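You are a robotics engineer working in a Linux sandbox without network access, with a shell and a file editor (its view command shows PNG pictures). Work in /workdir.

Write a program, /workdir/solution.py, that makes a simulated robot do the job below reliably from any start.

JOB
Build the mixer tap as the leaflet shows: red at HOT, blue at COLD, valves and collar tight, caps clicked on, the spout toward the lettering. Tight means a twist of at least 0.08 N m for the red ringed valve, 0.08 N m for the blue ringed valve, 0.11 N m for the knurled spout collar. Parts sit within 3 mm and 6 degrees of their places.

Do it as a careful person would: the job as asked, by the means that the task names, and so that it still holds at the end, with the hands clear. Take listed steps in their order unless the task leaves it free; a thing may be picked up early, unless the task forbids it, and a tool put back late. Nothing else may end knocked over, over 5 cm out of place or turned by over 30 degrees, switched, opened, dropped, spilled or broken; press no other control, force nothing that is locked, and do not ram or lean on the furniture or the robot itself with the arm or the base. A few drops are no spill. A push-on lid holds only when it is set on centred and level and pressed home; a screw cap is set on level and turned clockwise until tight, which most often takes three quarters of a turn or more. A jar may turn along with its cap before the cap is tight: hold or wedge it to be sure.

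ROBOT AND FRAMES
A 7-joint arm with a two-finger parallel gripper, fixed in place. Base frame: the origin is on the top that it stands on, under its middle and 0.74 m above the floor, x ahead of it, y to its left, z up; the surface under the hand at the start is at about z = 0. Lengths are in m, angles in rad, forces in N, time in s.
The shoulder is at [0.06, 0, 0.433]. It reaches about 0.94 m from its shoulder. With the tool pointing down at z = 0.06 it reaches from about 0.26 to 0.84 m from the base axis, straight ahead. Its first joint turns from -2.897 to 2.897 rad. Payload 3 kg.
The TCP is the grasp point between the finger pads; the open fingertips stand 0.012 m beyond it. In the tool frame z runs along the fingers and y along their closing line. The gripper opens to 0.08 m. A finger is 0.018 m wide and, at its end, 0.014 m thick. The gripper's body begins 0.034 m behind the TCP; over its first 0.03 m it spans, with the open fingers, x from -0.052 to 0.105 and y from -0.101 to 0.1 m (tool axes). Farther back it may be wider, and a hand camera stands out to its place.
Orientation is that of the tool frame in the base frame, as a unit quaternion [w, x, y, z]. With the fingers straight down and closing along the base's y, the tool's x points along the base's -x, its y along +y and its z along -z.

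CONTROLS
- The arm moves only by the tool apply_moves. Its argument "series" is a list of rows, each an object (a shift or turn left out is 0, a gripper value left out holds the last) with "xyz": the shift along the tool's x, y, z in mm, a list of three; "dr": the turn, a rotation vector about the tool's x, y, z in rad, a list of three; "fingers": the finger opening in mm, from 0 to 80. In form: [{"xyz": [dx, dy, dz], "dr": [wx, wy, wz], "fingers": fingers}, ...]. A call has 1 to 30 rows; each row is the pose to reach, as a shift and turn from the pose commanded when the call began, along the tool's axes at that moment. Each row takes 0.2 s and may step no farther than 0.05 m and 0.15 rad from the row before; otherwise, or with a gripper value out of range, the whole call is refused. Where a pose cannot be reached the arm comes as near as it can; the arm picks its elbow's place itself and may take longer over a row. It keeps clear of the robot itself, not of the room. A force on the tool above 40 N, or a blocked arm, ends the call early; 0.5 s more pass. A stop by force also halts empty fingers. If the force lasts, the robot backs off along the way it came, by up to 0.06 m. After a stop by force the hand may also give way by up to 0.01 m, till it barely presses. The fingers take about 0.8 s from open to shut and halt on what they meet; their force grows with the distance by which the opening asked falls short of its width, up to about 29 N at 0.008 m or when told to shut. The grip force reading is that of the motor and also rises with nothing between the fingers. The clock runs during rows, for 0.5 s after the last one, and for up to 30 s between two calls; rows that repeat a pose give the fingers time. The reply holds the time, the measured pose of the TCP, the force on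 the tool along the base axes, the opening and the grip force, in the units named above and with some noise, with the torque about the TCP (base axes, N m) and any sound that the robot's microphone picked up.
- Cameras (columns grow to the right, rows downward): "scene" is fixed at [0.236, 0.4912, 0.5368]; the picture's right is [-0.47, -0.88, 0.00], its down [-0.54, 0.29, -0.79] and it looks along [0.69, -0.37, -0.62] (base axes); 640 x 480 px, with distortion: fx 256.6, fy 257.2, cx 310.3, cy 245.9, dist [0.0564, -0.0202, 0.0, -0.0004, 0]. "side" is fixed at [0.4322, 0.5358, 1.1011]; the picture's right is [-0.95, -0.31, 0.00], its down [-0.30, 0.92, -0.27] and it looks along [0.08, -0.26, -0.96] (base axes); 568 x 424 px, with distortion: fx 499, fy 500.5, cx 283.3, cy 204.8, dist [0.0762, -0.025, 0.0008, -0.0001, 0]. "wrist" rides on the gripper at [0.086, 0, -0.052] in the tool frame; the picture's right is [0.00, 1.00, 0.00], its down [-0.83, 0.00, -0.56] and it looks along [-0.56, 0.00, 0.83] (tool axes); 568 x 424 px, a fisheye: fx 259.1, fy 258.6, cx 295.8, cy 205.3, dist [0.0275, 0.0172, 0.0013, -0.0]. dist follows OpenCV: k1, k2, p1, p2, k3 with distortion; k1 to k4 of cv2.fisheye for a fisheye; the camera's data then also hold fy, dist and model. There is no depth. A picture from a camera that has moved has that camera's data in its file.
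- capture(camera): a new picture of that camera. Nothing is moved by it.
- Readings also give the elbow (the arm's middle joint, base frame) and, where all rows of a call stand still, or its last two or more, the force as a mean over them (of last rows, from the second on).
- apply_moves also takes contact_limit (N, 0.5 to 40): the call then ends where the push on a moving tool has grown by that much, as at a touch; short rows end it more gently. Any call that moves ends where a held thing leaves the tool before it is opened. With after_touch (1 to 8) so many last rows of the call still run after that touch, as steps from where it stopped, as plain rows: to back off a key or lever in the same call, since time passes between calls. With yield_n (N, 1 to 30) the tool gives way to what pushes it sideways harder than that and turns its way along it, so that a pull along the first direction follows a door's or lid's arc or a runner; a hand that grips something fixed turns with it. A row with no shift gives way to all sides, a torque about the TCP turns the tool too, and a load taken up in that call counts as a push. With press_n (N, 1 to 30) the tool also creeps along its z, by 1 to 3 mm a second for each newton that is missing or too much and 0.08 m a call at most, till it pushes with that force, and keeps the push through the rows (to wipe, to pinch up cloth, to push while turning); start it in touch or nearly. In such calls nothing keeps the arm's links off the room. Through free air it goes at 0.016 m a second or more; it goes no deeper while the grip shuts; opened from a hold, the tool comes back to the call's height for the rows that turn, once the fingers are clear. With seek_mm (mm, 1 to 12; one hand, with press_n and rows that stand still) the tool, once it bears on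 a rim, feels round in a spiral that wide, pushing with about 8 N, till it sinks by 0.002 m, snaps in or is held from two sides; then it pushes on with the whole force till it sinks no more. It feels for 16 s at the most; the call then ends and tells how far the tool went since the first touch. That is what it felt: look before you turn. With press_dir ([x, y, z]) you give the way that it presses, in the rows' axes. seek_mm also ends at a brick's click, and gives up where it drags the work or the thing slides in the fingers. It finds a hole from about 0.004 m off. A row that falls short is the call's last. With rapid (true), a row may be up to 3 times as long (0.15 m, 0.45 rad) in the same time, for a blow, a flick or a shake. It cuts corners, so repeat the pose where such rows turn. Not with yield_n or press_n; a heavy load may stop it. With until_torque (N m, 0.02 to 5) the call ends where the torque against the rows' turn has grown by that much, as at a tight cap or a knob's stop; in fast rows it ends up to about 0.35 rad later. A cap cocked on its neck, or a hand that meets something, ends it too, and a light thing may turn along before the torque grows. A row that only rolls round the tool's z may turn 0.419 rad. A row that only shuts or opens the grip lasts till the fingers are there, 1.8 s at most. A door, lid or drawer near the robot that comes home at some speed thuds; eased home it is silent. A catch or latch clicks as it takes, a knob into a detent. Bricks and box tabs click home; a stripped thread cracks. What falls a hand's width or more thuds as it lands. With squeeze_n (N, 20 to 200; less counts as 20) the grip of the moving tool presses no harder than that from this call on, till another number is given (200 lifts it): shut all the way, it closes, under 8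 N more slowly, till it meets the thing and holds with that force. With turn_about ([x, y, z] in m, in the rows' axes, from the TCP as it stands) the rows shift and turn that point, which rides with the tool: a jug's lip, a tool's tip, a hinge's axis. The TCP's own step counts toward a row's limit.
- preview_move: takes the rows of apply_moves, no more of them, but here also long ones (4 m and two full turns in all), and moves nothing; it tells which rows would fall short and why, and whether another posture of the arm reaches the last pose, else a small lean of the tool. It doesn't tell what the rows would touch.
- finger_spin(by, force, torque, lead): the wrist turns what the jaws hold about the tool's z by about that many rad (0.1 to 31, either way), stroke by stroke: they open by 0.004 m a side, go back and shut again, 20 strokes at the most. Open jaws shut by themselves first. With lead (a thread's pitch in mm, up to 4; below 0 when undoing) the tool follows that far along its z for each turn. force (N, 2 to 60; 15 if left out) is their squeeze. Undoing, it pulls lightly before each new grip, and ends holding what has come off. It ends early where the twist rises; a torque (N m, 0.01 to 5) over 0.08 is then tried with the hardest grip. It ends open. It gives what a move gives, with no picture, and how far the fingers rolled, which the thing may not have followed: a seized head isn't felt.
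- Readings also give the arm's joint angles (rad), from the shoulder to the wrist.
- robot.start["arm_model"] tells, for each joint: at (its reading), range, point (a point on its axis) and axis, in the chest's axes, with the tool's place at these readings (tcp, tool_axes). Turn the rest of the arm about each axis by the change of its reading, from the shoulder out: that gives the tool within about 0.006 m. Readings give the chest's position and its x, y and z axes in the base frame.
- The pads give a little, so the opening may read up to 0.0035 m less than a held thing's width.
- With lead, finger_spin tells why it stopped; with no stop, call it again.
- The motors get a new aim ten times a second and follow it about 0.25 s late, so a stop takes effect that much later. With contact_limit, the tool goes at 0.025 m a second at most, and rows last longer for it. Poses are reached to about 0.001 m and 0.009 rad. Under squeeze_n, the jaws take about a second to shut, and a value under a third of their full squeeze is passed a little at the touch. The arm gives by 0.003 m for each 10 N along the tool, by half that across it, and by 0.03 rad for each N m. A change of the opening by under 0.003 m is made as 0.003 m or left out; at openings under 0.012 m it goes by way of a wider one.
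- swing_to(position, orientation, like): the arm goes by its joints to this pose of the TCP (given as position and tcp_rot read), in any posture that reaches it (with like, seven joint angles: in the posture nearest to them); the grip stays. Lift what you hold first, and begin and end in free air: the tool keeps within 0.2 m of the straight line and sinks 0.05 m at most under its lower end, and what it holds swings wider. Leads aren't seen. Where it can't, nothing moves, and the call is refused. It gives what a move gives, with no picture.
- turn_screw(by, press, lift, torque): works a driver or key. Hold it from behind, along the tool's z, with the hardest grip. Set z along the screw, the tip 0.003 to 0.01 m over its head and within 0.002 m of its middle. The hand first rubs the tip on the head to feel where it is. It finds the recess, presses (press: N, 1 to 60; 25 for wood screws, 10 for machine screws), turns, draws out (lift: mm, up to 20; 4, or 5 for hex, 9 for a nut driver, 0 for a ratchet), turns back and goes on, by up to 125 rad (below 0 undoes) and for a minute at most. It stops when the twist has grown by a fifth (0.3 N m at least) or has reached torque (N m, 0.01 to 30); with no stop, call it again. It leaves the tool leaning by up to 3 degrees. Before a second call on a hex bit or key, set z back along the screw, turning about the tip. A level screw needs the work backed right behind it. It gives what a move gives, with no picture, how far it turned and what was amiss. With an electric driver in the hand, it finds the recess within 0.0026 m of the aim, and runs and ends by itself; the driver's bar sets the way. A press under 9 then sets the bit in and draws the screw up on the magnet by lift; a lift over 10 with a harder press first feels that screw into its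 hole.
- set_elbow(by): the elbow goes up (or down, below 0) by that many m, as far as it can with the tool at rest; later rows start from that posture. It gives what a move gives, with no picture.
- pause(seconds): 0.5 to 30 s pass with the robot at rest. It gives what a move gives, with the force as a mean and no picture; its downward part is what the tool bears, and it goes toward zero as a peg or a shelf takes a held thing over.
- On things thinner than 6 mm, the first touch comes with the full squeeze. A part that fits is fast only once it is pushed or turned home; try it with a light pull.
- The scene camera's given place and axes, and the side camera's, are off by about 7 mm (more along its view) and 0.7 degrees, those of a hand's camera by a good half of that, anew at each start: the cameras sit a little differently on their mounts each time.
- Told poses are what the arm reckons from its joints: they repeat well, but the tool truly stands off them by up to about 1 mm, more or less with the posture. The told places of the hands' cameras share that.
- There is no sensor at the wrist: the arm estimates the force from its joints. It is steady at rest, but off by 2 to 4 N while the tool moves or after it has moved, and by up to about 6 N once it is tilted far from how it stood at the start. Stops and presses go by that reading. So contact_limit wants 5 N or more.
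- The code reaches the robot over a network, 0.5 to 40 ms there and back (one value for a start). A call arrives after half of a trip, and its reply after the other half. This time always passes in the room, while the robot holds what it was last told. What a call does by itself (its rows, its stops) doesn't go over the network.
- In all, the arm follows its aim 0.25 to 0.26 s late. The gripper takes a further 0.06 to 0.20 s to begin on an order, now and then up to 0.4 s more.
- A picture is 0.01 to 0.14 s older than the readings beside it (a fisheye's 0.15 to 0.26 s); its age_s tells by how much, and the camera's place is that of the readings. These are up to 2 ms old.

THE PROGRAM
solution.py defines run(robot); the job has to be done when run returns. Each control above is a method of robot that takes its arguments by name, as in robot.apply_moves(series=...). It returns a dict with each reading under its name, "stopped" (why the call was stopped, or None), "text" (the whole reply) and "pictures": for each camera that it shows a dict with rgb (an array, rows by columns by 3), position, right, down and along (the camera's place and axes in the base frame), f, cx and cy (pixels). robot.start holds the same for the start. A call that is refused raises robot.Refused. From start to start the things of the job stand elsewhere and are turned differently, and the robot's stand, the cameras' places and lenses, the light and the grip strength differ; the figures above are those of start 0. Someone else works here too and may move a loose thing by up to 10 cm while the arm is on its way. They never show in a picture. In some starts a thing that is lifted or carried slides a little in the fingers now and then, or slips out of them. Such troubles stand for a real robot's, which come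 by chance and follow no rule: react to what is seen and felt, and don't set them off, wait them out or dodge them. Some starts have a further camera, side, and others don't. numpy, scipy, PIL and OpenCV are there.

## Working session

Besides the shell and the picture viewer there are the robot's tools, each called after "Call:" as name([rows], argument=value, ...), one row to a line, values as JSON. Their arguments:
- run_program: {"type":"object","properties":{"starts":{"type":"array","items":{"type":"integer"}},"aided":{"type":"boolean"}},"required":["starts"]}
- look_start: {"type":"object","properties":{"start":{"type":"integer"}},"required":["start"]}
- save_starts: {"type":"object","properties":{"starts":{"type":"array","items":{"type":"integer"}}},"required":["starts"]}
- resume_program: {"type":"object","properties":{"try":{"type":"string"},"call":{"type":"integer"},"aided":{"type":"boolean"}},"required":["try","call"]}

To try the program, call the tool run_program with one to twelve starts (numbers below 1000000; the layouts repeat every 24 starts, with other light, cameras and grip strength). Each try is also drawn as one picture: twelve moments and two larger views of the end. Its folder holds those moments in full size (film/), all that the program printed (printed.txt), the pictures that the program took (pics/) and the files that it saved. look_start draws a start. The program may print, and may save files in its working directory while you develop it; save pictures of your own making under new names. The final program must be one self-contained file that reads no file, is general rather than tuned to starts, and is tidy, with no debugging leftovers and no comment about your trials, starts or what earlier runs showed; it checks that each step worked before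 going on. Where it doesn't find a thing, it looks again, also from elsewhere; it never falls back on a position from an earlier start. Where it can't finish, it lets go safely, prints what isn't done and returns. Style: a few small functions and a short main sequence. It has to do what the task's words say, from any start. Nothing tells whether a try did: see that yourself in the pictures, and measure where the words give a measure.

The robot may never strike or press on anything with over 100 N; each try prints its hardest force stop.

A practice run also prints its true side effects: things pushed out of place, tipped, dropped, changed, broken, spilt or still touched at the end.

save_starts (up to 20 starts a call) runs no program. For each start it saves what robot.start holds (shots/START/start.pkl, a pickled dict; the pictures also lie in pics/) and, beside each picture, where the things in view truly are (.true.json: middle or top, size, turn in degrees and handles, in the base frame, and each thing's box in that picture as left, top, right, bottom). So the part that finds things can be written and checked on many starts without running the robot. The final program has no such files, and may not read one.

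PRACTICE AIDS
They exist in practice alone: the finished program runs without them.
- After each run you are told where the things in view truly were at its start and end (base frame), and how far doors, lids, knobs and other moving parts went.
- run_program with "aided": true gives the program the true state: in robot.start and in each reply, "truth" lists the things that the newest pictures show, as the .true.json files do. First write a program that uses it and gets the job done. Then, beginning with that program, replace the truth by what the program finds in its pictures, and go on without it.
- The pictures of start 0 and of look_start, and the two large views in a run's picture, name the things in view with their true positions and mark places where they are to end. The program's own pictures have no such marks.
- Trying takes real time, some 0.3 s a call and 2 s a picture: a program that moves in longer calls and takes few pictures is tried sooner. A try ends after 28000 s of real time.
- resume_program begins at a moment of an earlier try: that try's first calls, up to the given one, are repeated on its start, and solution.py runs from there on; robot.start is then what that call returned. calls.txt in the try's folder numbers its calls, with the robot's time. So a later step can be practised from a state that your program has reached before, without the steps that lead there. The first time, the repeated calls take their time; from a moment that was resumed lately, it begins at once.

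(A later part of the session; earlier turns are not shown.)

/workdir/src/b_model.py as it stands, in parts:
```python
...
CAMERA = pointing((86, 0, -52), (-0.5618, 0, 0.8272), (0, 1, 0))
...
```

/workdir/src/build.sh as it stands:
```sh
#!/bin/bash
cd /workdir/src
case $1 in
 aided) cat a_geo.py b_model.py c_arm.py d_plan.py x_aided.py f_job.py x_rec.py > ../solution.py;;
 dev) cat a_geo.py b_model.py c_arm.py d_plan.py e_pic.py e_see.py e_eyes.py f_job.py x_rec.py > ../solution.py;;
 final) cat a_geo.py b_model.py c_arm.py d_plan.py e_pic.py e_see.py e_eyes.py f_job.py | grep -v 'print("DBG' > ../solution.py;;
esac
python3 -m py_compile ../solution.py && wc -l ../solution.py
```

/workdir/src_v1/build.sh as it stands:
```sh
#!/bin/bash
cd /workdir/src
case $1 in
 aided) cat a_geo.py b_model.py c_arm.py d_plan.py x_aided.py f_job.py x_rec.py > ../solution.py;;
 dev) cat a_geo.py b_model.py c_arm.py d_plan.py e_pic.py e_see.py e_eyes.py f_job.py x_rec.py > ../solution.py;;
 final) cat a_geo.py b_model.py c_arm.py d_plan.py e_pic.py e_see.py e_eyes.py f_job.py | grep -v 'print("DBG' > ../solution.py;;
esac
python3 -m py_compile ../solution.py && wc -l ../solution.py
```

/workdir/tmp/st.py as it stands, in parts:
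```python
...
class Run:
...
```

```bash
cd /workdir; cat src/f_job.py; cat tmp/st.py tmp/res.py tmp/t11.py tmp/dig.py
```

```text
# ---------------------------------------------------------------- the job

@dataclass(eq=False)
class Step:
    """A part and where it goes; the heights are those of its foot."""
    kind: Kind
    x: float
    clear: float                  # it passes over all that is there
    entry: float                  # it meets its seat
    rest: float                   # it has slid on as far as it goes by itself
    home: float                   # it is screwed or pressed home
    torque: float = 0.0           # N m
    y: float = 0.0
    turn: float = 0.0

    def __str__(self):
        return self.kind.name + {HOT: " at HOT", COLD: " at COLD"}.get(self.x, "")


STAGES = [[Step(RED_VALVE, HOT, 74, 74, 60, 54, 0.16), Step(BLUE_VALVE, COLD, 74, 74, 60, 54, 0.16)],
          [Step(SHROUD, x, 123, 102, 74, 74) for x in (HOT, COLD)],
          [Step(HANDLE, x, 123, 123, 98, 98) for x in (HOT, COLD)],
          [Step(RED_CAP, HOT, 123, 123, 118, 116), Step(BLUE_CAP, COLD, 123, 123, 118, 116)],
          [Step(BUSH, 0, 79, 79, 51, 50)],
          [Step(COLLAR, 0, 90, 90, 74, 68, 0.22)],
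          [Step(SPOUT, 0, 95, 95, 63, 63, turn=-np.pi / 2)]]
SPOUT_TO_RACK = Step(SPOUT, SPOUT_HOLE[0], RACK_TOP, RACK_TOP, SPOUT_HOLE[2], SPOUT_HOLE[2], y=SPOUT_HOLE[1])


class Fitter:
    """Picks the parts up and fits them."""

    def __init__(self, robot):
        self.robot, self.arm, self.world = robot, Arm(robot), World()
        self.eyes = Eyes(self.arm, self.world)
        self.seated = {}

    def seat(self, step, height):
        return self.world.tap @ pose((step.x, step.y, height), step.turn * UP)

    def placing(self, step, grasp, *without):
        """The best reach that sets a part on its seat with a given grasp. The spout may go in askew, to be swivelled."""
        for turn in (0, 0.5, -0.5, 1, -1, 1.5, -1.5) if step.kind is SPOUT else (0,):
            part = Thing(step.kind, self.seat(step, step.rest) @ spin(turn))
            reach = best_reach(self.arm, self.world.solid(*without), part, [grasp], step.clear + 22 - step.rest, True)
            if reach.grasp:
                return replace(reach, cost=reach.cost + 6 * abs(turn))
        return Reach()

    def picking(self, step, thing, *without):
        """The best reach for a part with a grasp that it can be fitted with."""
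        return best_reach(self.arm, self.world.solid(thing, *without), thing, thing.kind.grasps, straight=thing.kind is SPOUT,
                          then=lambda grasp: self.placing(step, Grasp(grasp.tool, grasp.width), thing, *without).cost)

    def holding(self, thing, *without):
        """The best reach for a part that is only to be moved, or to be turned toward its handiest rest."""
        def turning(grasp):
            cost = landing(thing.kind, grasp)[0] - 20 * (thing.rank - 1)
            return cost / 2 if cost < 20 else np.inf

        solid = self.world.solid(thing, *without)
        if thing.upright or not thing.rank:
            return best_reach(self.arm, solid, thing, thing.kind.grasps if thing.upright else thing.kind.holds)
        return best_reach(self.arm, solid, thing, thing.kind.holds, then=turning)

    def effort(self, step, thing, *without):
        """What the first grip on a part will cost."""
        return (self.picking(step, thing, *without) if thing.upright else self.holding(thing, *without)).cost

    def approach(self, thing, reach):
        """Go to a reach's hover and look; the shift by which the thing lies off its planned place."""
        planned = replace(thing)
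        self.arm.travel(self.world.solid(), reach.hover, fingers=reach.opening)
        self.arm.fingers(reach.opening)
        if (not self.eyes.refit(thing) or thing.kind is not planned.kind
                or shifted(thing.kind, planned.pose, thing.pose) > (14 if thing.kind is SPOUT else 4)):
            raise Trouble(f"the {planned.kind.name} is not where it was")
        return pose(thing.middle - planned.middle) if thing.kind.symmetry > 1 else thing.pose @ inv(planned.pose)

    def grip(self, thing, reach):
        """Shut the fingers on a thing; the hover that they came from."""
        arm = self.arm
        shift = self.approach(thing, reach)
        tool, hover = shift @ reach.tool, shift @ reach.hover
        arm.settle(hover, within=0.7)
        touched = arm.line(tool, contact_limit=9)["stopped"] and not arm.is_at(tool, 2.5)
        if not touched:
            arm.settle(tool, within=0.7)
            arm.fingers(0)
        print("DBG grip", thing.kind.name, round(arm.width, 1), reach.grasp.width, "cost", round(reach.cost, 1), "tilt", round(np.degrees(np.arccos(min(1, -arm.tool[2, 2])))), np.round(arm.joints, 1))
        if touched or not -6 < arm.width - reach.grasp.width < 2.5:
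            arm.fingers(reach.opening)
            arm.line(hover)
            raise Trouble(f"the fingers did not get round the {thing.kind.name}")
        arm.grasp = inv(thing.pose) @ arm.tool
        if abs(arm.grasp[2, 1]) < 0.5:
            centre = apply(inv(arm.grasp), np.array([[*reach.grasp.tool[:2, 3] * (thing.kind is SPOUT), arm.grasp[2, 3]]]))[0]
            arm.grasp = arm.grasp @ pose((0, centre[1], 0))
        arm.held, arm.held_width = thing, arm.width
        self.world.things.remove(thing)
        return hover

    def take(self, thing, reach):
        """Grip a thing and lift it."""
        hover = self.grip(thing, reach)
        self.arm.line(lift(5) @ self.arm.tool)
        self.arm.line(lift(5) @ hover)
        self.eyes.in_hand(self.eyes.look())

    def let_go(self, opening, away):
        arm, thing = self.arm, self.arm.held
        thing.pose, arm.held = arm.load, None
        self.world.things.append(thing)
        arm.fingers(opening)
        arm.line(away)
        return thing

    def set_aside(self, then=lambda thing: 0.0):
        """Lay the held thing on a free spot; what it will cost to grip it there is told by then(thing)."""
        arm, kind, solid = self.arm, self.arm.held.kind, self.world.solid()
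        if kind is SPOUT:
            reach = self.insert(SPOUT_TO_RACK)
            return self.let_go(reach.opening, reach.hover)
        grasp = Grasp(arm.grasp, arm.width + 1.5)
        _, rest, release = landing(kind, grasp)
        spots = apply(self.world.tap, grid(np.arange(-280, 281, 40), np.arange(-200, 81, 40), [0]))
        room = distance(solid, spots + 10 * UP, 110)
        order = np.argsort(abs(norm(spots - arm.points[0] * [1, 1, 0], axis=1) - 480) / 5 - room)
        options = []
        for spot, yaw in itertools.product(spots[order[:4 * (rest is not None)]], np.arange(8) * np.pi / 4):
            reach = best_reach(arm, solid, Thing(kind, pose(spot, yaw * UP) @ release), [grasp], 45, True, turns=1)
            if reach.grasp:
                laid = Thing(kind, pose(spot, yaw * UP) @ rest)
                options.append((reach.cost + min(then(laid), 50), reach, laid))
                if len(options) >= 6 and min(option[0] for option in options) < 6:
                    break
        if not options:
            raise Trouble(f"there is no room to put the {kind.name} down")
        _, reach, laid = min(options, key=lambda option: option[0])
        arm.travel(solid, reach.hover)
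        self.eyes.in_hand(self.eyes.look())
        hand = apply(arm.tool, np.vstack([finger_points(arm.width), PALM_POINTS])) - 2 * UP
        arm.lower(np.vstack([apply(arm.load, kind.points), hand])[:, 2].min())
        print("DBG laid", kind.name, np.round(laid.middle), round(np.degrees(np.arccos(arm.load[2, 2]))), round(apply(arm.load, kind.points)[:, 2].min(), 1))
        self.let_go(reach.opening, reach.hover).pose = laid.pose

    def slide(self, thing, reach, move):
        """Drag a thing along the table under the shut fingertips."""
        arm = self.arm
        shift = self.approach(thing, reach)
        tool = shift @ reach.tool
        arm.settle(lift(6) @ tool, within=0.7)
        arm.line(lift(-9) @ tool, stride=2, contact_limit=5)
        if arm.tool[2, 3] < tool[2, 3] + 4:
            arm.line(lift(-3) @ arm.tool)
            arm.line(shift @ move @ inv(shift) @ arm.tool, stride=4, contact_limit=16)
            thing.pose = move @ thing.pose
        print("DBG slid", np.round(arm.tool[:3, 3] - tool[:3, 3], 1), np.round((move @ tool - tool)[:3, 3], 1))
        arm.line(lift(40) @ arm.tool)

    def find(self, step):
        """A loose part for a step, just seen from close by."""
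        world, eyes = self.world, self.eyes
        if step.kind is SPOUT:
            return eyes.view_spout(world.loose(SPOUT)[0])
        for attempt in range(4):
            for _ in range(4):
                loose = world.loose(step.kind)
                if not loose:
                    break
                thing = max(loose, key=lambda thing: (thing.score > SURE, step.x * (inv(world.tap) @ thing.pose)[0, 3]))
                slant = 0.0 if thing.kind in VALVES else 0.35
                first = eyes.look_at(thing.middle, 150, subject=thing, slant=slant)
                eyes.update(first)
                if thing in world.things and (thing.score < SURE + 0.1 or thing.kind in world.upset):
                    eyes.update(first + eyes.look_at(thing.middle, 150, subject=thing, slant=slant, avoid=[view.eye for view in first]))
                print("DBG found", thing.kind.name, round(thing.score, 2), np.round(thing.middle), thing.rank)
                if thing in world.loose(step.kind):
                    return thing
            eyes.search(step.kind, attempt)
        raise Trouble(f"the {step.kind.name} is nowhere to be seen")

    def fetch(self, step, patience):
        """Get the step's part into the hand, with a grasp that lets it be fitted, by moves no costlier than the patience."""
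        for _ in range(6):
            thing = self.find(step)
            pick = self.picking(step, thing)
            hold = Reach() if thing.upright else self.holding(thing)
            print("DBG plan", round(pick.cost, 1), round(hold.cost, 1))
            if pick.cost < min(hold.cost + 6, 9):
                return self.take(thing, pick)
            if hold.cost > 6 and self.make_room(step, thing, min(pick.cost, hold.cost, patience)):
                continue
            if pick.cost < min(hold.cost + 6, patience):
                return self.take(thing, pick)
            if hold.cost > patience:
                break
            self.take(thing, hold)
            self.set_aside(lambda laid: (self.holding(laid) if laid.rank else self.picking(step, laid)).cost)
        raise Trouble(f"there is no room to grip the {step.kind.name}")

    def make_room(self, step, thing, cost):
        """Move a neighbour away or slide the thing out, if that makes it easier to grip than it is."""
        world = self.world
        others = [other for other in world.things if other is not thing and not other.fitted and other.kind is not SPOUT]
        for other in sorted(others, key=lambda other: norm(other.middle - thing.middle))[:2]:
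            if self.effort(step, thing, other) < min(cost - 3, 6):
                self.eyes.update(self.eyes.look_at(other.middle, 150, subject=other))
                hold = self.holding(other)
                if other in world.things and hold.cost < min(cost - 3, 7):
                    self.take(other, hold)
                    self.set_aside()
                    return True
        if thing.kind is SPOUT or thing.kind in VALVES and abs(thing.pose[2, 2]) > 0.1:
            return False
        reach, move = best_slide(self.arm, world.solid(thing), thing, lambda slid: self.effort(step, slid, thing))
        print("DBG slide plan", round(reach.cost, 1))
        if reach.cost + 1 < cost:
            self.slide(thing, reach, move)
        return reach.cost + 1 < cost

    def push(self, force, **options):
        down = self.arm.tool[:3, :3].T @ -UP
        return self.arm.note(self.robot.apply_moves(series=[{}] * 8, press_n=force, press_dir=down.tolist(), **options))

    def insert(self, step):
        """Set the held part on its seat; the reach that it went in by."""
        arm, eyes, slender = self.arm, self.eyes, step.kind is SPOUT
        for attempt in range(5):
            reach, arm.heard = self.placing(step, Grasp(arm.grasp, arm.width + 1.5)), ""
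            if not reach.grasp:
                raise Trouble(f"the {step.kind.name} cannot be fitted the way it is held")
            if slender:
                eyes.in_hand_beside(reach.hover)
            arm.travel(self.world.solid(), reach.hover @ inv(reach.grasp.tool) @ arm.grasp)
            picture = eyes.look()
            if not slender:
                eyes.in_hand(picture)
            if shifted(step.kind, inv(reach.grasp.tool), inv(arm.grasp)) > (15 if slender else 4):
                continue
            seat = eyes.aim(picture) @ inv(self.world.tap) @ reach.tool @ inv(reach.grasp.tool)
            seat = seat @ pose((slender * (0, 0, -3.5, 3.5, -6)[attempt], 0, 0))
            for height in sorted({step.clear, step.entry}, reverse=True):
                arm.settle(lift(height + 4 - step.rest) @ seat @ arm.grasp, inv(arm.grasp)[:3, 3])
            arm.lower(arm.load[2, 3] - seat[2, 3] + (4 if slender else 1.5), stride=3)
            print("DBG foot", np.round(inv(seat)[:3] @ arm.load[:, 3], 1), "tilt", round(np.degrees(np.arccos(min(1, -arm.tool[2, 2])))), np.round(arm.joints, 1))
            if arm.load[2, 3] > seat[2, 3] + 2.5 and attempt and not slender:
                reply = self.push(9, seek_mm=3)
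                print("DBG seek", np.round(inv(seat)[:3] @ arm.load[:, 3], 1), reply["stopped"])
            if not slender:
                eyes.in_hand(eyes.look())
            if -4.5 < arm.load[2, 3] - seat[2, 3] < (7 if slender else 2.5):
                return reach
            arm.line(lift(step.clear + 22 - arm.load[2, 3]) @ arm.tool)
        raise Trouble(f"the {step.kind.name} does not go on")

    def click(self, step):
        """Press the held cap on, unless it was heard to snap as it was set on."""
        for force in (14, 22, 30):
            if "snap" not in self.arm.heard:
                self.push(force)
        print("DBG heard", self.arm.heard, round(self.arm.load[2, 3], 1))
        if "snap" not in self.arm.heard:
            raise Trouble(f"the {step.kind.name} does not click on")

    def tighten(self, step, thing):
        """Screw a part that stands on its thread down tight."""
        arm, solid = self.arm, self.world.solid(thing)
        grip, width = (27, 42) if step.kind is COLLAR else (36.5, 24)
        tools = lift(grip) @ self.seat(step, step.rest) @ spins(24) @ leaning(0)
        costs = sum(np.minimum(arm.costs(solid, lift(step.home - step.rest) @ tools @ spin(stroke), width + 14), 30)
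                    for stroke in (-1.05, -0.5, 0, 0.5, 1.05))
        tool = tools[np.argmin(costs)]
        arm.travel(self.world.solid(), lift(40) @ tool, fingers=width + 14)
        tool = self.eyes.aim(self.eyes.look()) @ inv(self.world.tap) @ tool
        arm.line(tool, contact_limit=9)
        arm.settle(tool)
        for _ in range(3):
            arm.line(lift(arm.tool[2, 3] - tool[2, 3]) @ tool)
            reply = arm.note(self.robot.finger_spin(by=26, force=15, torque=step.torque, lead=2))
            print("DBG spin", round(costs.min(), 1), reply.get("fingers rolled"), reply.get("strokes"), reply["stopped"], np.round(arm.tool[2, 3] - grip, 1), np.round(arm.joints, 1))
            if "torque asked" in (reply["stopped"] or ""):
                break
        arm.line(lift(46) @ arm.tool)
        if "torque asked" not in (reply["stopped"] or ""):
            raise Trouble(f"the {step.kind.name} does not get tight")

    def swivel(self, step, spout):
        """Turn the seated spout till it points at the lettering."""
        arm, seat = self.arm, self.seat(step, step.home)
        for _ in range(6):
            self.eyes.view_spout(spout)
            angle = -np.arctan2(*(inv(seat) @ spout.pose)[1::-1, 0])
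            print("DBG swivel", round(np.degrees(angle), 1), np.round(inv(seat)[:3] @ spout.pose[:, 3], 1), np.round(np.degrees(turn_of(inv(seat) @ spout.pose)), 1))
            if abs(angle) < 0.04:
                return
            solid, arc = self.world.solid(spout), seat @ spin(np.linspace(0, np.clip(angle, -0.8, 0.8), 12)) @ inv(seat)
            reach = best_reach(arm, solid, spout, SPOUT.holds, straight=True,
                               then=lambda grasp: arm.costs(solid, arc @ spout.pose @ grasp.tool, 36).max())
            if not reach.grasp:
                break
            self.grip(spout, reach)
            arm.follow(arc @ arm.tool)
            self.let_go(reach.opening, lift(40) @ arm.tool)
        raise Trouble("the spout does not point at the lettering")

    def put_on(self, step):
        """Set the held part on its seat and let go of it."""
        reach = self.insert(step)
        if step.kind in CAPS:
            self.click(step)
        thing = self.let_go(reach.opening, lift(20 * (step.kind in VALVES)) @ reach.hover)
        thing.pose, thing.fitted = reach.tool @ inv(reach.grasp.tool), True
        if step.kind is SPOUT:
            thing.pose = thing.pose @ SPOUT_SAG
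        return thing

    def fit(self, step, patience):
        """Do a step, or what is left of it."""
        print("DBG ==", step, self.arm.wait()["clock"])
        if step not in self.seated:
            self.fetch(step, patience)
            self.seated[step] = self.put_on(step)
        thing = self.seated[step]
        if step.kind is SPOUT:
            return self.swivel(step, thing)
        if step.torque:
            self.tighten(step, thing)
        thing.pose = lift(step.home - thing.pose[2, 3]) @ thing.pose
        proud = self.eyes.height_of(thing)
        if proud > 2.2:
            thing.pose, thing.fitted = lift(min(proud, 15)) @ thing.pose, False
            del self.seated[step]
            raise Trouble(f"the {step} is not home")

    def recover(self):
        """Get the hand empty and clear."""
        if self.arm.held:
            self.set_aside()
        self.arm.fingers(min(self.arm.width + 14, 80))
        self.arm.line(lift(30) @ self.arm.tool)

    def build(self, todo):
        """Do the steps of one stage, the one whose part is easiest to get at first."""
        todo.sort(key=lambda step: min((self.holding(thing).cost for thing in self.world.loose(step.kind)), default=np.inf))
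        failures = 0
        while todo:
            try:
                if failures:
                    self.recover()
                self.fit(todo[0], patience=12 if failures < 2 else 40)
                todo.pop(0)
                failures = 0
            except Trouble as trouble:
                failures += 1
                if failures == 8:
                    raise
                print("Trying again:", trouble)
                self.world.upset.add(todo[0].kind)
                todo.reverse()


def run(robot):
    fitter, stages = Fitter(robot), [list(stage) for stage in STAGES]
    try:
        fitter.eyes.find_all()
        for stage in stages:
            fitter.build(stage)
        print("The tap is built.")
    except Trouble as trouble:
        print(f"Stopped: {trouble}. Not done:", ", ".join(str(step) for stage in stages for step in stage))
        with contextlib.suppress(Trouble):
            fitter.recover()
from vt import *
import vt, glob, re
vt.load_src('e_see','e_eyes','f_job'); from vt import *
KIND={k.name:k for k in NAMES.values()}
def pose_of(t):
    p=np.array(t['centre'])*1000; a=np.radians(t['yaw']); k=NAMES.get(t['name'])
    if k is SPOUT: return pose([*p[:2],t['foot_top_z'][0]*1000+1],(a-np.pi/2)*UP)@pose((-56,0,0))
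    if t['tilt']>30:
        u=np.radians(t['tilt']); d=np.array([np.sin(a)*np.sin(u),-np.cos(a)*np.sin(u),np.cos(u)]); return pointing(p-k.height/2*d,d,UP)
    return pose([*p[:2],t['foot_top_z'][0]*1000],a*UP)
class Run:
    def __init__(s,name):
        s.dir=sorted(glob.glob(f'/workdir/runs/*{name}'))[-1]; s.start=int(s.dir.split('start')[-1])
        s.log=pickle.load(open(s.dir+'/log.pkl','rb'))
        f=[x for x in sorted(glob.glob(s.dir+'/pics/*wrist.png'),key=lambda x:int(x.split('/')[-1].split('_')[0])) if not x.split('/')[-1].startswith('000')]
        s.files=f[-len(s.log):] if len(f)>=len(s.log) else f+[None]*(len(s.log)-len(f))
    def pic(s,k):
        st=s.log[k]['state']; return Picture(vis.load(s.files[k]),st['mount'],st['green'],st['width'])
    def fitter(s,k):
        st=s.log[k]['state']
        start=pickle.load(open(s.dir+'/start.pkl','rb')) if glob.glob(s.dir+'/start.pkl') else pickle.load(open(f'/workdir/shots/{s.start%24}/start.pkl','rb'))
        F=Fitter.__new__(Fitter); F.robot=types.SimpleNamespace(start=start); F.arm=a=Arm(F.robot); F.world=w=World()
        F.eyes=E=Eyes.__new__(Eyes); E.arm,E.world,E.mount,E.green=a,w,st['mount'],st['green']
        w.tap,w.leaflet=st['tap'],st['leaflet']; w.things=[Thing(KIND[n],p,f,sc) for n,p,f,sc in st['things']]
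        a.tool,a.joints,a.width,a.grasp=st['tool'],st['joints'],st['width'],st['grasp']
        if st['held']: a.held=Thing(KIND[st['held']],a.load); a.held_width=a.width
        return F
    def truth(s,k): return {t['name']:t for t in s.log[k]['truth'] or []}
def desc(r):
    return 'inf' if not r.grasp else f"{r.cost:.1f}(w{r.grasp.width:.0f} o{r.opening:.0f} t{np.degrees(np.arccos(min(1,-r.tool[2,2]))):.0f})"
STEP={str(s):s for g in STAGES for s in g}
"""res.py RUN K [code]: build a solution.py that goes on from capture K of RUN"""
import sys,pickle,base64,glob,os,numpy as np
run,k=sys.argv[1],int(sys.argv[2]); code=sys.argv[3] if len(sys.argv)>3 else ''
if os.path.exists(code): code=open(code).read()
d=sorted(glob.glob(f'/workdir/runs/*{run}'))[-1]; s=int(d.split('start')[-1])
log=pickle.load(open(d+'/log.pkl','rb')); st=log[k]['state']
start=pickle.load(open(d+'/start.pkl' if os.path.exists(d+'/start.pkl') else f'/workdir/shots/{s%24}/start.pkl','rb'))
keep={a:start[a] for a in('arm_model','chest position','chest axes')}
def plain(o):
    if isinstance(o,np.ndarray): return o.tolist()
    if isinstance(o,np.generic): return o.item()
    if isinstance(o,dict): return {a:plain(b) for a,b in o.items()}
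    if isinstance(o,(list,tuple)): return [plain(b) for b in o]
    return o
src=''.join(open(f'/workdir/src/{n}.py').read() for n in 'a_geo b_model c_arm d_plan e_pic e_see e_eyes f_job'.split())
src+=f'''
def run(robot):
    st,keep={plain(st)!r},{plain(keep)!r}
    robot.start={{**robot.start,**robot.pause(seconds=0.5),**keep,'pictures':robot.capture(camera='wrist')['pictures']}}
    KIND={{k.name:k for k in globals().values() if isinstance(k,Kind)}}
    F=Fitter(robot); a,w,E=F.arm,F.world,F.eyes; A=np.array
    E.mount,E.green,w.tap,w.leaflet=A(st['mount']),A(st['green']),A(st['tap']),A(st['leaflet'])
    w.things=[Thing(KIND[n],A(p),f,sc) for n,p,f,sc in st['things']]
    if st['held']: a.grasp=A(st['grasp']); a.held=Thing(KIND[st['held']],a.load); a.held_width=a.width
    STEP={{str(s):s for g in STAGES for s in g}}
    done=lambda s:any(t.fitted and t.kind is s.kind and abs((inv(w.tap)@t.pose)[0,3]-s.x)<20 for t in w.things)
    stages=[[s for s in g if not done(s)] for g in STAGES]
    def go(n=9):
        for g in [g for g in stages if g][:n]: F.build(g)
'''+''.join('    '+l+'\n' for l in (code or 'go()').splitlines())
open('/workdir/solution.py','w').write(src+open('/workdir/src/x_rec.py').read())
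print(d.split('/')[-1],'call',log[k]['call']+log[0].get('base',0),log[k]['tag'])
from st import *
import collections
# single close views: score of each hypothesis for each truly present round part
def hyp(p,c,kinds):
    out={}
    for kind in kinds:
        for tilt in kind.tilts:
            rs=[(t@kind.resting(tilt)) for t in spins(24)[:24 if tilt==90 else 6 if kind is HANDLE else 1]]
            o=sorted([hunt([p],kind,[pose(c*[1,1,0])@r],[],level_shifts(6,2)) for r in rs],key=lambda t:-t.score)[:2]
            out[kind.name[-6:],tilt]=max(polish([p],t,[]).score for t in o)
    return out
S=collections.defaultdict(list)
for run,step in [('027_start%d'%s,1) for s in (72,75,76,78,81,83)]+[('032_start74',1),('033_start74',1)]:
    R=Run(run); n=collections.Counter()
    for k,l in enumerate(R.log):
        if not l['state'] or l['state']['held'] or l['tag'][1] not in('look_at','refit'): continue
        p=None
        for t in l['truth']:
            kind=NAMES.get(t['name']); c=np.array(t['centre'])*1000; e=(l['state']['tool']@CAMERA)[:3,3]
            if kind in (SHROUD,COLLAR,BUSH,HANDLE,*CAPS) and c[2]<25 and norm(c-e)<175:
                key=(kind.name[-6:],0 if kind is HANDLE else int(round(t['tilt']/90)*90))
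                if n[key]>=4: continue
                p=p or R.pic(k)
                if p.shows(c+level_shifts(22,11),moved(l['state']['tap'],FIXTURE)).mean()<1: continue
                n[key]+=1; h=hyp(p,c,[kind] if kind in CAPS else PAINTED[PLAIN]); own=h.pop(key); b=max(h,key=h.get)
                S[key].append((own,h[b],b,np.degrees(np.arctan2(norm((e-c)[:2]),(e-c)[2])),run[-2:],k))
for key,v in S.items():
    a=np.array([x[:2] for x in v]); print(key,len(v),'own %.2f..%.2f'%(a[:,0].min(),a[:,0].mean()),'margin mean %.2f'%(a[:,0]-a[:,1]).mean(),[(x[4],x[5],round(x[0],2).item(),round(x[1],2).item(),x[2],round(x[3])) for x in v if x[0]-x[1]<0.04])
import sys,re,glob,numpy as np
def nums(s): return np.array([float(x) for x in re.findall(r'-?\d+\.?\d*',s)])
for pat in sys.argv[1:]:
  for d in sorted(glob.glob(f'/workdir/runs/{pat}*')):
    out=[]; cur='';k=''; shown=None
    for l in open(d+'/log.txt').read().splitlines():
        m=re.match(r'((\[\d+\])*)(.*)',l); k=m.group(2) or k; l=m.group(3).replace('DBG ','')
        if l.startswith('=='): cur=l[3:].rsplit('.',1)[0]; continue
        w=l.split(' ')[0]; n=nums(re.sub(r'\(.*','',l)); show=True
        if w=='hand': show=n[0]<.35 or np.linalg.norm(n[1:4])>7 or np.linalg.norm(n[4:7])>8
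        elif w=='foot': show=n[2]>2.5; l=f'miss {n[0]},{n[1]},{n[2]} t{n[3]:.0f}'
        elif w=='aim': show=np.linalg.norm(n)>3
        elif w=='height': show=abs(n[0])>1.7 or n[1]<.4
        elif w=='refit': show=n[0]<.33; l=f'refit {n[0]}'
        elif w=='found': show=n[0]<.4
        elif w=='plan': show=not len(n) or n.min()>9
        elif w=='grip': show=not -6<n[0]-n[1]<2.5; l=l.split('cost')[0]
        elif w=='spin': show='None' not in l and 'torque asked' not in l
        elif w=='heard': show='snap' not in l
        elif w in('new','gone'): show=False
        elif w=='swivel': show=abs(n[0])>2.3
        elif w=='seek': l=l[:28]
        elif w=='end':
            T=eval(l[4:]); l='end '+str([t for t in T if t[1]>2 or t[0]=='spout'])
        if show:
            if shown!=cur: out.append('\n >'+cur+':'); shown=cur
            out.append(k+re.sub(r'\s+',' ',l).replace('apply_moves ','').replace('Trying again: the','!')[:130]+';')
    print('##',d.split('/')[-1],' '.join(out))
```

```bash
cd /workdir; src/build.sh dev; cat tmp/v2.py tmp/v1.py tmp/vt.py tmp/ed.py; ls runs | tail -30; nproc
```

```text
1683 ../solution.py
from st import *
ims=[]
for spec in sys.argv[1:]:
    run,k,name=spec.split(':'); R=Run(run); k=int(k); p=R.pic(k)
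    T=[t for t in R.log[k]['truth'] if name in t['name']]; t=min(T,key=lambda t:norm(np.array(t['centre'])*1000-p.eye))
    ims.append(overlay(p,[],np.array(t['centre'])*1000,70,210,f"{run[-2:]} {k} {name} t{t['tilt']}"))
vis.save('a',vis.tile(ims,5))
from st import *
R=Run(sys.argv[1]); ims=[]
for k in map(int,sys.argv[2:]):
    F=R.fitter(k); p=R.pic(k); im=p.lens['rgb'].copy()
    for t in F.world.things+([F.arm.held] if F.arm.held else []):
        if t.kind is SPOUT or 1:
            m=apply(t.pose,visible_lines(p,t.kind,t.pose,[]))
            if len(m):
              for u,v in p.project(m[:,0])[::2]: cv2.circle(im,(int(u*8),int(v*8)),4,(0,255,255),-1,cv2.LINE_AA,3)
    cv2.putText(im,str(k),(3,14),0,.5,(255,255,0),1); ims.append(im)
vis.save('a',vis.tile(ims,2))
import sys,time,types,pickle
sys.path.insert(0,'/workdir/tmp')
import data,vis,lay
def load_src(*names):
    exec(''.join(open(f'/workdir/src/{n}.py').read() for n in names),globals())
load_src('a_geo','b_model','c_arm','d_plan','e_pic')
NAMES={'red ringed valve':RED_VALVE,'blue ringed valve':BLUE_VALVE,'valve shroud':SHROUD,'cross handle':HANDLE,'red handle cap':RED_CAP,'blue handle cap':BLUE_CAP,'spout bush':BUSH,'knurled spout collar':COLLAR,'swan neck spout':SPOUT}
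def true_tap(s):
    c,R,yaw,T=lay.layout(s%24); return pose(np.round(c*100)*10,np.round(yaw/(np.pi/4))*np.pi/4*UP)
def overlay(pic,marks,c,size=80,px=240,text=''):
    f=dict(pic.lens); f['position']=pic.eye/1000; f['right'],f['down'],f['along']=pic.pose[:3,:3].T
    al=c-pic.eye; al/=norm(al); ex=np.cross(al,UP); ex=ex/norm(ex) if norm(ex)>.2 else f['right']; ey=np.cross(al,ex)
    im=vis.warp(f,c/1000,ex,ey,size/1000*1.0001,size/1000*1.0001,size/px/1000).copy()
    if len(marks):
      d=marks[:,0]-pic.eye; q=pic.eye+d*((c-pic.eye)@al/(d@al))[:,None]-c
      for u,v in zip(q@ex,q@ey): cv2.circle(im,(int((u/size*px+px/2-.5)*8),int((v/size*px+px/2-.5)*8)),5,(0,255,255),-1,cv2.LINE_AA,3)
    cv2.putText(im,text,(3,14),0,.45,(255,255,0),1,cv2.LINE_AA); return im
def sub(f,a,b,n=1):
    f='/workdir/src/'+f; s=open(f).read(); assert s.count(a)>=1,(f,a); open(f,'w').write(s.replace(a,b) if n==0 else s.replace(a,b,n))
def between(f,a,b,new):
    f='/workdir/src/'+f; s=open(f).read(); i=s.index(a); j=s.index(b,i) if b else len(s); open(f,'w').write(s[:i]+new+s[j:])
023_start52
024_start49
024_start52
024_start53
024_start56
024_start57
024_start60
024_start61
024_start64
025_start56
026_start56
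027_start72
027_start73
027_start74
027_start75
027_start76
027_start77
027_start78
027_start79
027_start80
027_start81
027_start82
027_start83
028_start80
029_start80
030_start75
031_start80
032_start74
033_start74
034_start74
2
```

```bash
cd /workdir/tmp; time python3 t11.py
```

```text
('shroud', 0) 28 own 0.57..0.75 margin mean 0.16 [('76', 38, 0.57, 0.57, ('shroud', 180), 38)]
('ed cap', 0) 14 own 0.74..0.79 margin mean 0.09 [('72', 30, 0.8, 0.76, ('ed cap', 180), 39), ('72', 32, 0.79, 0.77, ('ed cap', 180), 41)]
('handle', 0) 22 own 0.36..0.62 margin mean 0.24 []
('ue cap', 0) 18 own 0.75..0.77 margin mean 0.10 []
('bush', 0) 15 own 0.73..0.79 margin mean 0.27 []
('collar', 0) 21 own 0.61..0.69 margin mean 0.09 [('78', 84, 0.61, 0.64, ('bush', 0), 5), ('83', 78, 0.62, 0.64, ('bush', 0), 5), ('83', 79, 0.63, 0.59, ('shroud', 180), 20)]
('collar', 180) 9 own 0.66..0.74 margin mean 0.11 [('74', 8, 0.69, 0.7, ('shroud', 180), 16)]
('bush', 90) 5 own 0.69..0.73 margin mean 0.21 []
('shroud', 90) 6 own 0.42..0.53 margin mean 0.07 [('74', 26, 0.42, 0.52, ('bush', 90), 6), ('74', 27, 0.52, 0.51, ('bush', 90), 35), ('74', 7, 0.48, 0.45, ('bush', 90), 5)]
('shroud', 180) 4 own 0.69..0.72 margin mean 0.15 []
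('collar', 90) 2 own 0.42..0.43 margin mean -0.07 [('74', 4, 0.42, 0.55, ('shroud', 0), 29), ('74', 5, 0.44, 0.44, ('shroud', 90), 54)]
real	0m59.100s
user	0m57.353s
sys	0m0.931s
```

```bash
cd /workdir/tmp; python3 v2.py 027_start78:84:collar 027_start83:78:collar 027_start83:79:collar 032_start74:26:shroud 032_start74:27:shroud 032_start74:7:shroud 033_start74:4:collar 033_start74:5:collar 033_start74:8:collar 027_start76:38:shroud 027_start72:30:"red handle cap" 2>&1 | tail -3; cat > t12.py <<'E'
from st import *
for run in ['027_start72','027_start78','027_start83','032_start74']:
    R=Run(run)
    print(run,[k for k,l in enumerate(R.log) if l['state'] and not l['state']['held'] and any('bush' in t['name'] and t['centre'][2]<.025 and norm(np.array(t['centre'])*1000-(l['state']['tool']@CAMERA)[:3,3])<175 for t in l['truth'])])
E
python3 t12.py
```

```text
027_start72 [16, 23, 90, 91]
027_start78 [72, 73, 78]
027_start83 [72, 73]
032_start74 [13, 14, 17, 18]
```

View /workdir/tmp/a.png

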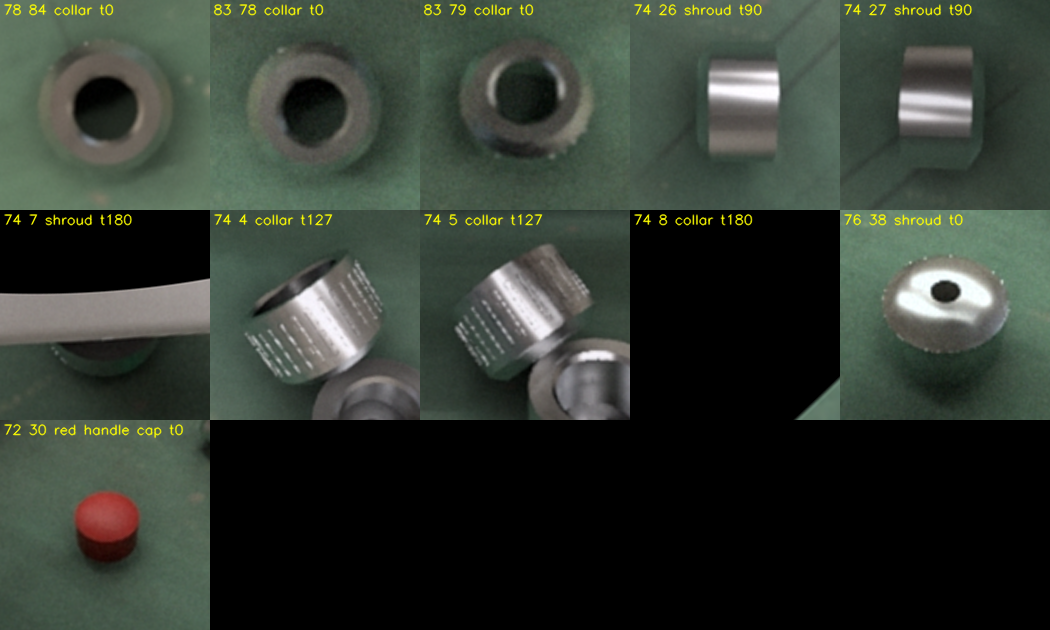

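```bash
cd /workdir/tmp; grep -n "" ../runs/027_start76/log.txt | sed -n '/collar/,$p' | cut -c1-170 | tail -60 | head -30; python3 res.py 027_start76 103 'w.upset.add(COLLAR)
go()'
```

```text
346:[175]DBG hand 0.58 [ 1.7  0.3 -4.2] [ 0.1  0.2 -0. ]
347:[176]DBG hand 0.52 [ 0.5 -0.  -0.3] [ 0.1  0.  -0. ]
348:DBG aim [-0.3 -0.   0.5]
349:DBG foot [-0.2  0.1 19.8] tilt 1 [ 0.3  0.7  0.1  2.  -0.1  0.4 -0.1]
350:[177]DBG hand 0.56 [ 0.   0.2 -0.1] [-0.1 -0.   0. ]
351:[178]DBG hand 0.53 [-0.2  0.1  0.2] [-0.1  0.4  0. ]
352:DBG aim [-0.2  0.1  0.5]
353:DBG foot [-0.1  0.1 19.9] tilt 1 [ 0.3  0.7  0.1  2.1 -0.1  0.4 -0.1]
354:DBG seek [ 1.4 -3.  19.5] None
355:[179]DBG hand 0.56 [ 0.1 -0.4 -0.2] [ 0.4  0.3 -0. ]
356:[180]DBG hand 0.51 [0.2 0.  0.6] [ 0.1  0.2 -0. ]
357:DBG aim [-0.4 -0.2  0.4]
358:DBG foot [ 0.1  0.2 19.4] tilt 2 [ 0.3  0.7  0.1  2.1 -0.1  0.4 -0.1]
359:DBG seek [ 0.8  5.9 19.1] None
360:[181]DBG hand 0.55 [-0.2 -0.   0.3] [0.1 0.6 0. ]
361:[182]DBG hand 0.51 [-0.   0.   0.1] [ 0.4 -0.3 -0. ]
362:DBG aim [-0.4 -0.   0.6]
363:DBG foot [ 0.2  0.  18.6] tilt 2 [ 0.3  0.7  0.1  2.1 -0.1  0.4 -0.1]
364:DBG seek [-2.2  0.  18.5] None
365:[183]DBG hand 0.57 [ 0.4 -0.4 -0.2] [ 0.1  0.4 -0. ]
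366:[184]DBG hand 0.53 [-0.3  0.4  0.1] [-0.1  0.   0. ]
367:DBG aim [-0.2  0.1  0.5]
368:DBG foot [-0.3  0.3 18.9] tilt 2 [ 0.3  0.7  0.1  2.1 -0.1  0.4 -0.1]
369:DBG seek [-3.   0.  18.7] None
370:[185]DBG hand 0.55 [ 0.2 -0.3  0.1] [ 0.2  0.6 -0. ]
371:Trying again: the collar does not go on
372:[186]DBG hand 0.57 [-0.   0.3  0.7] [-0.1  0.5  0. ]
373:DBG == collar 1706.5
374:[187]DBG found collar 0.75 [519.  20.  16.]
375:DBG plan 0.1 inf
027_start76 call 513 ['look', 'look_at', 'find', 'fetch', 'fit']
```

Call:
resume_program(try="027_start76", call=513, aided=true)

```text
start 76: the program ran to its end; ended at 1195 s after 147 calls; force stops 0; side effects: none; picture: runs/035_start76/film.png
truly, at the start (base frame, m): valve shroud middle [0.404, 0.18, 0.012], turned -82.0 degrees; cross handle middle [0.489, 0.085, 0.009], turned -51.0 degrees; valve shroud middle [0.696, 0.094, 0.012], turned -75.0 degrees; cross handle middle [0.658, 0.005, 0.009], turned -176.0 degrees; spout bush middle [0.269, 0.252, 0.02], turned -36.0 degrees; swan neck spout middle [0.816, 0.355, 0.106], turned 90.0 degrees; red ringed valve middle [0.52, 0.407, 0.011], turned 117.0 degrees; red handle cap middle [0.366, 0.365, 0.007], turned -136.0 degrees; blue ringed valve middle [0.698, 0.402, 0.011], turned -115.0 degrees; blue handle cap middle [0.847, 0.185, 0.007], turned 124.0 degrees; knurled spout collar middle [0.825, 0.002, 0.014], turned 76.0 degrees; leaflet middle [0.515, 0.547, 0.133], turned -1.0 degrees
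truly, at the end (base frame, m): valve shroud middle [0.51, 0.219, 0.086], turned -99.0 degrees; cross handle middle [0.51, 0.22, 0.107], turned -2.0 degrees; valve shroud middle [0.69, 0.221, 0.086], turned -62.0 degrees; cross handle middle [0.69, 0.22, 0.107], turned 179.0 degrees; spout bush middle [0.6, 0.221, 0.07], turned -88.0 degrees; swan neck spout middle [0.599, 0.159, 0.162], turned 0.0 degrees; red ringed valve middle [0.51, 0.22, 0.089], turned 7.0 degrees; red handle cap middle [0.51, 0.22, 0.123], turned -151.0 degrees; blue ringed valve middle [0.69, 0.22, 0.089], turned -156.0 degrees; blue handle cap middle [0.69, 0.22, 0.123], turned 106.0 degrees; knurled spout collar middle [0.6, 0.22, 0.082], turned -15.0 degrees
 | cpu 35
```

```bash
cd /workdir; cut -c1-170 runs/035_start76/log.txt | grep -v "DBG aim\|DBG hand"
```

```text
[0]DBG == collar 875.9
[1]DBG now collar 0 is collar 2 0.61
DBG elbow 105 47
[2]DBG found collar 0.68 [ 746. -101.   11.] 2
DBG plan inf 1.2
[3]DBG refit collar 0.76 [-0.3 -0.   0. ]
DBG grip collar 40.6 42 cost 1.2 tilt 28 [-0.1  1.1 -0.1  1.7  0.1 -0.2  0.1]
DBG laid collar [519.  22.  21.] 94 0.2
[6][7]DBG found collar 0.57 [522.  22.  21.] 1
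DBG plan inf 2.0
[8]DBG refit collar 0.41 [2.3 1.9 0. ]
DBG grip collar 41.7 42 cost 2.0 tilt 50 [ 0.1  0.8  0.1  2.3 -2.1  0.9 -0.2]
DBG elbow 122 32
DBG laid collar [520.  20.  16.] 12 0.2
[11][12]DBG found collar 0.67 [521.  21.  16.] 0
DBG plan 0.2 inf
[13]DBG refit collar 0.7 [ 0.  -0.2  0. ]
DBG grip collar 40.6 42 cost 0.2 tilt 1 [ 0.3  0.8 -0.1  2.3  0.8  0.1 -0.6]
DBG foot [-0.4  0.4  0.3] tilt 0 [ 0.6  0.7 -0.2  2.   0.3  0.4 -0.9]
DBG spin 0.3 14.608 7 None 68.7 [ 0.7  0.7 -0.3  2.   0.4  0.5  1.4]
DBG spin 0.3 3.351 5 the twist at the wrist rose to the torque asked for 68.8 [ 0.5  0.7 -0.1  2.   0.1  0.4  0.3]
DBG height 0.0 0.61
DBG == spout 1123.9
[19]DBG refit spout 0.63 [3.2 0.  0.3]
DBG plan 4.3 inf
[20]DBG refit spout 0.57 [-3.  -0.4  0.4]
DBG grip spout 20.7 21 cost 4.3 tilt 11 [ 0.5  1.1 -0.1  0.9 -0.   0.9  0.5]
DBG foot [-0.2 -0.1  1.3] tilt 10 [ 0.6  0.4 -0.3  2.1 -0.1  0.7  1.5]
[26]DBG refit spout 0.54 [-1.3 -1.3  0.3]
DBG swivel -28.7 [-0.3 -2.9  0.7] [-1.3  4.2 28.7]
[27]DBG refit spout 0.57 [-2.3  3.8  1.7]
DBG grip spout 20.7 21 cost 0.1 tilt 3 [ 0.5  0.4 -0.2  2.1  0.2  0.7  1.2]
[28]DBG refit spout 0.58 [-0.2 -2.2  0.2]
DBG swivel 0.3 [ 0.9 -2.1  1.2] [-0.2  2.4 -0.3]
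DBG end [('shroud', 0, -99.0, 74), ('handle', 0, -2.0, 98), ('shroud', 0, -62.0, 74), ('handle', 0, 179.0, 98), ('bush', 1, -88.0, 50), ('spout', 5, 0.0, 56), ('valve', 0
```

View /workdir/runs/035_start76/film.png

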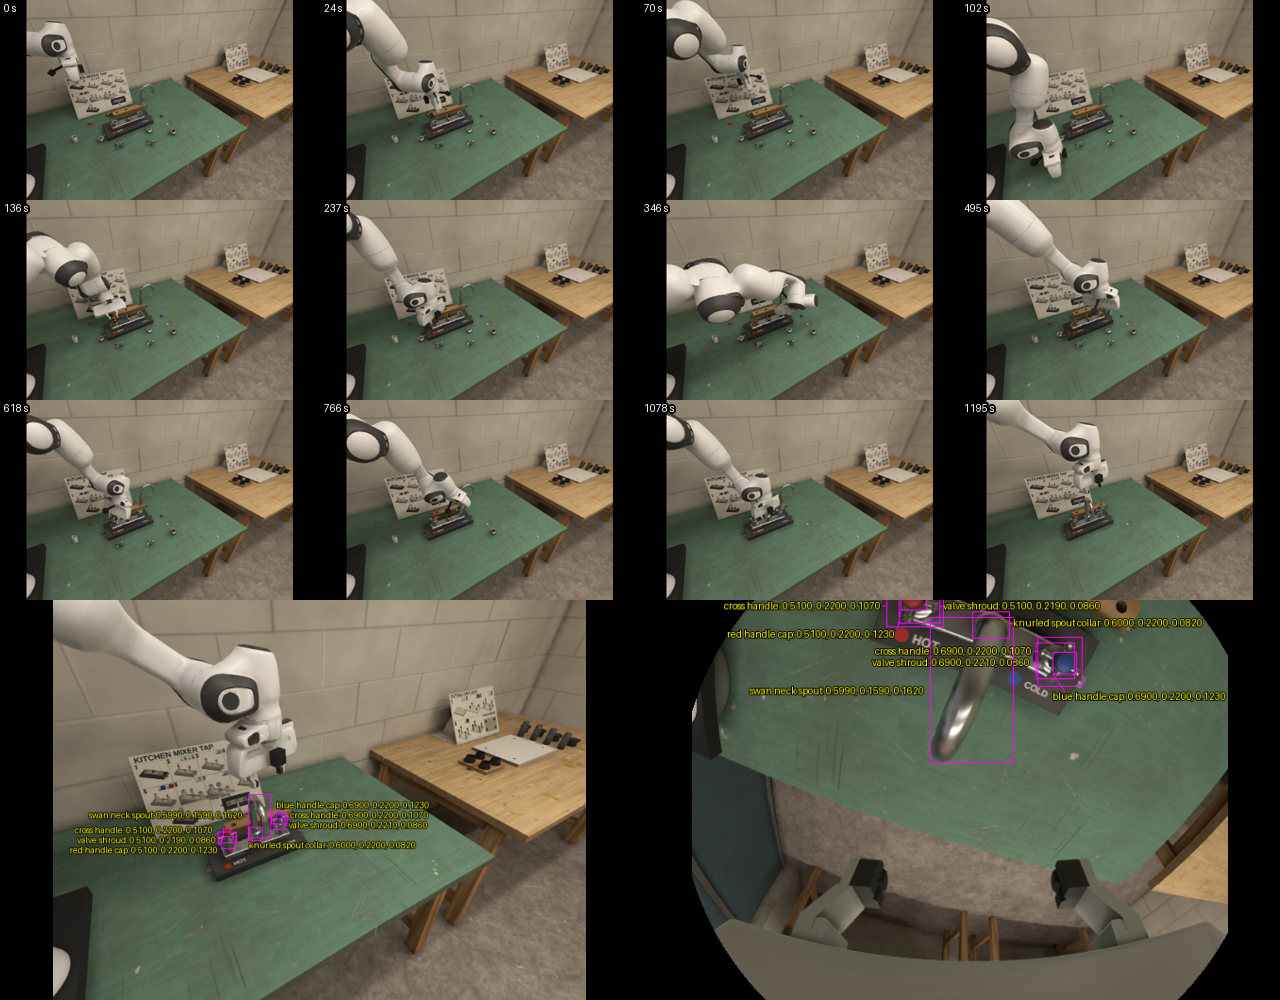

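```bash
cd /workdir; ls runs/035_start76 runs/035_start76/film; cat runs/035_start76/printed.txt | tail -5; grep -h "DBG end" runs/027*/log.txt | grep -o "('spout'[^)]*)"; ls tmp/*.png
```

```text
runs/035_start76:
calls.pkl
calls.txt
film
film.png
log.pkl
log.txt
pics
printed.txt
solution.py
start.pkl

runs/035_start76/film:
00_0s.png
01_24s.png
02_70s.png
03_102s.png
04_136s.png
05_237s.png
06_346s.png
07_495s.png
08_618s.png
09_766s.png
10_1078s.png
11_1195s.png
 | cpu 35
('spout', 5, -135.0, 56)
('spout', 5, 45.0, 57)
('spout', 4, -136.0, 57)
('spout', 4, -180.0, 57)
('spout', 1, 90.0, 4)
('spout', 4, 1.0, 57)
('spout', 5, -137.0, 57)
('spout', 5, -135.0, 56)
('spout', 5, 0.0, 56)
('spout', 1, -45.0, 4)
('spout', 4, 1.0, 57)
('spout', 4, -90.0, 57)
tmp/a.png
tmp/b.png
tmp/lay.png
tmp/sc0.png
tmp/sc1.png
tmp/sc2.png
tmp/sc3.png
```

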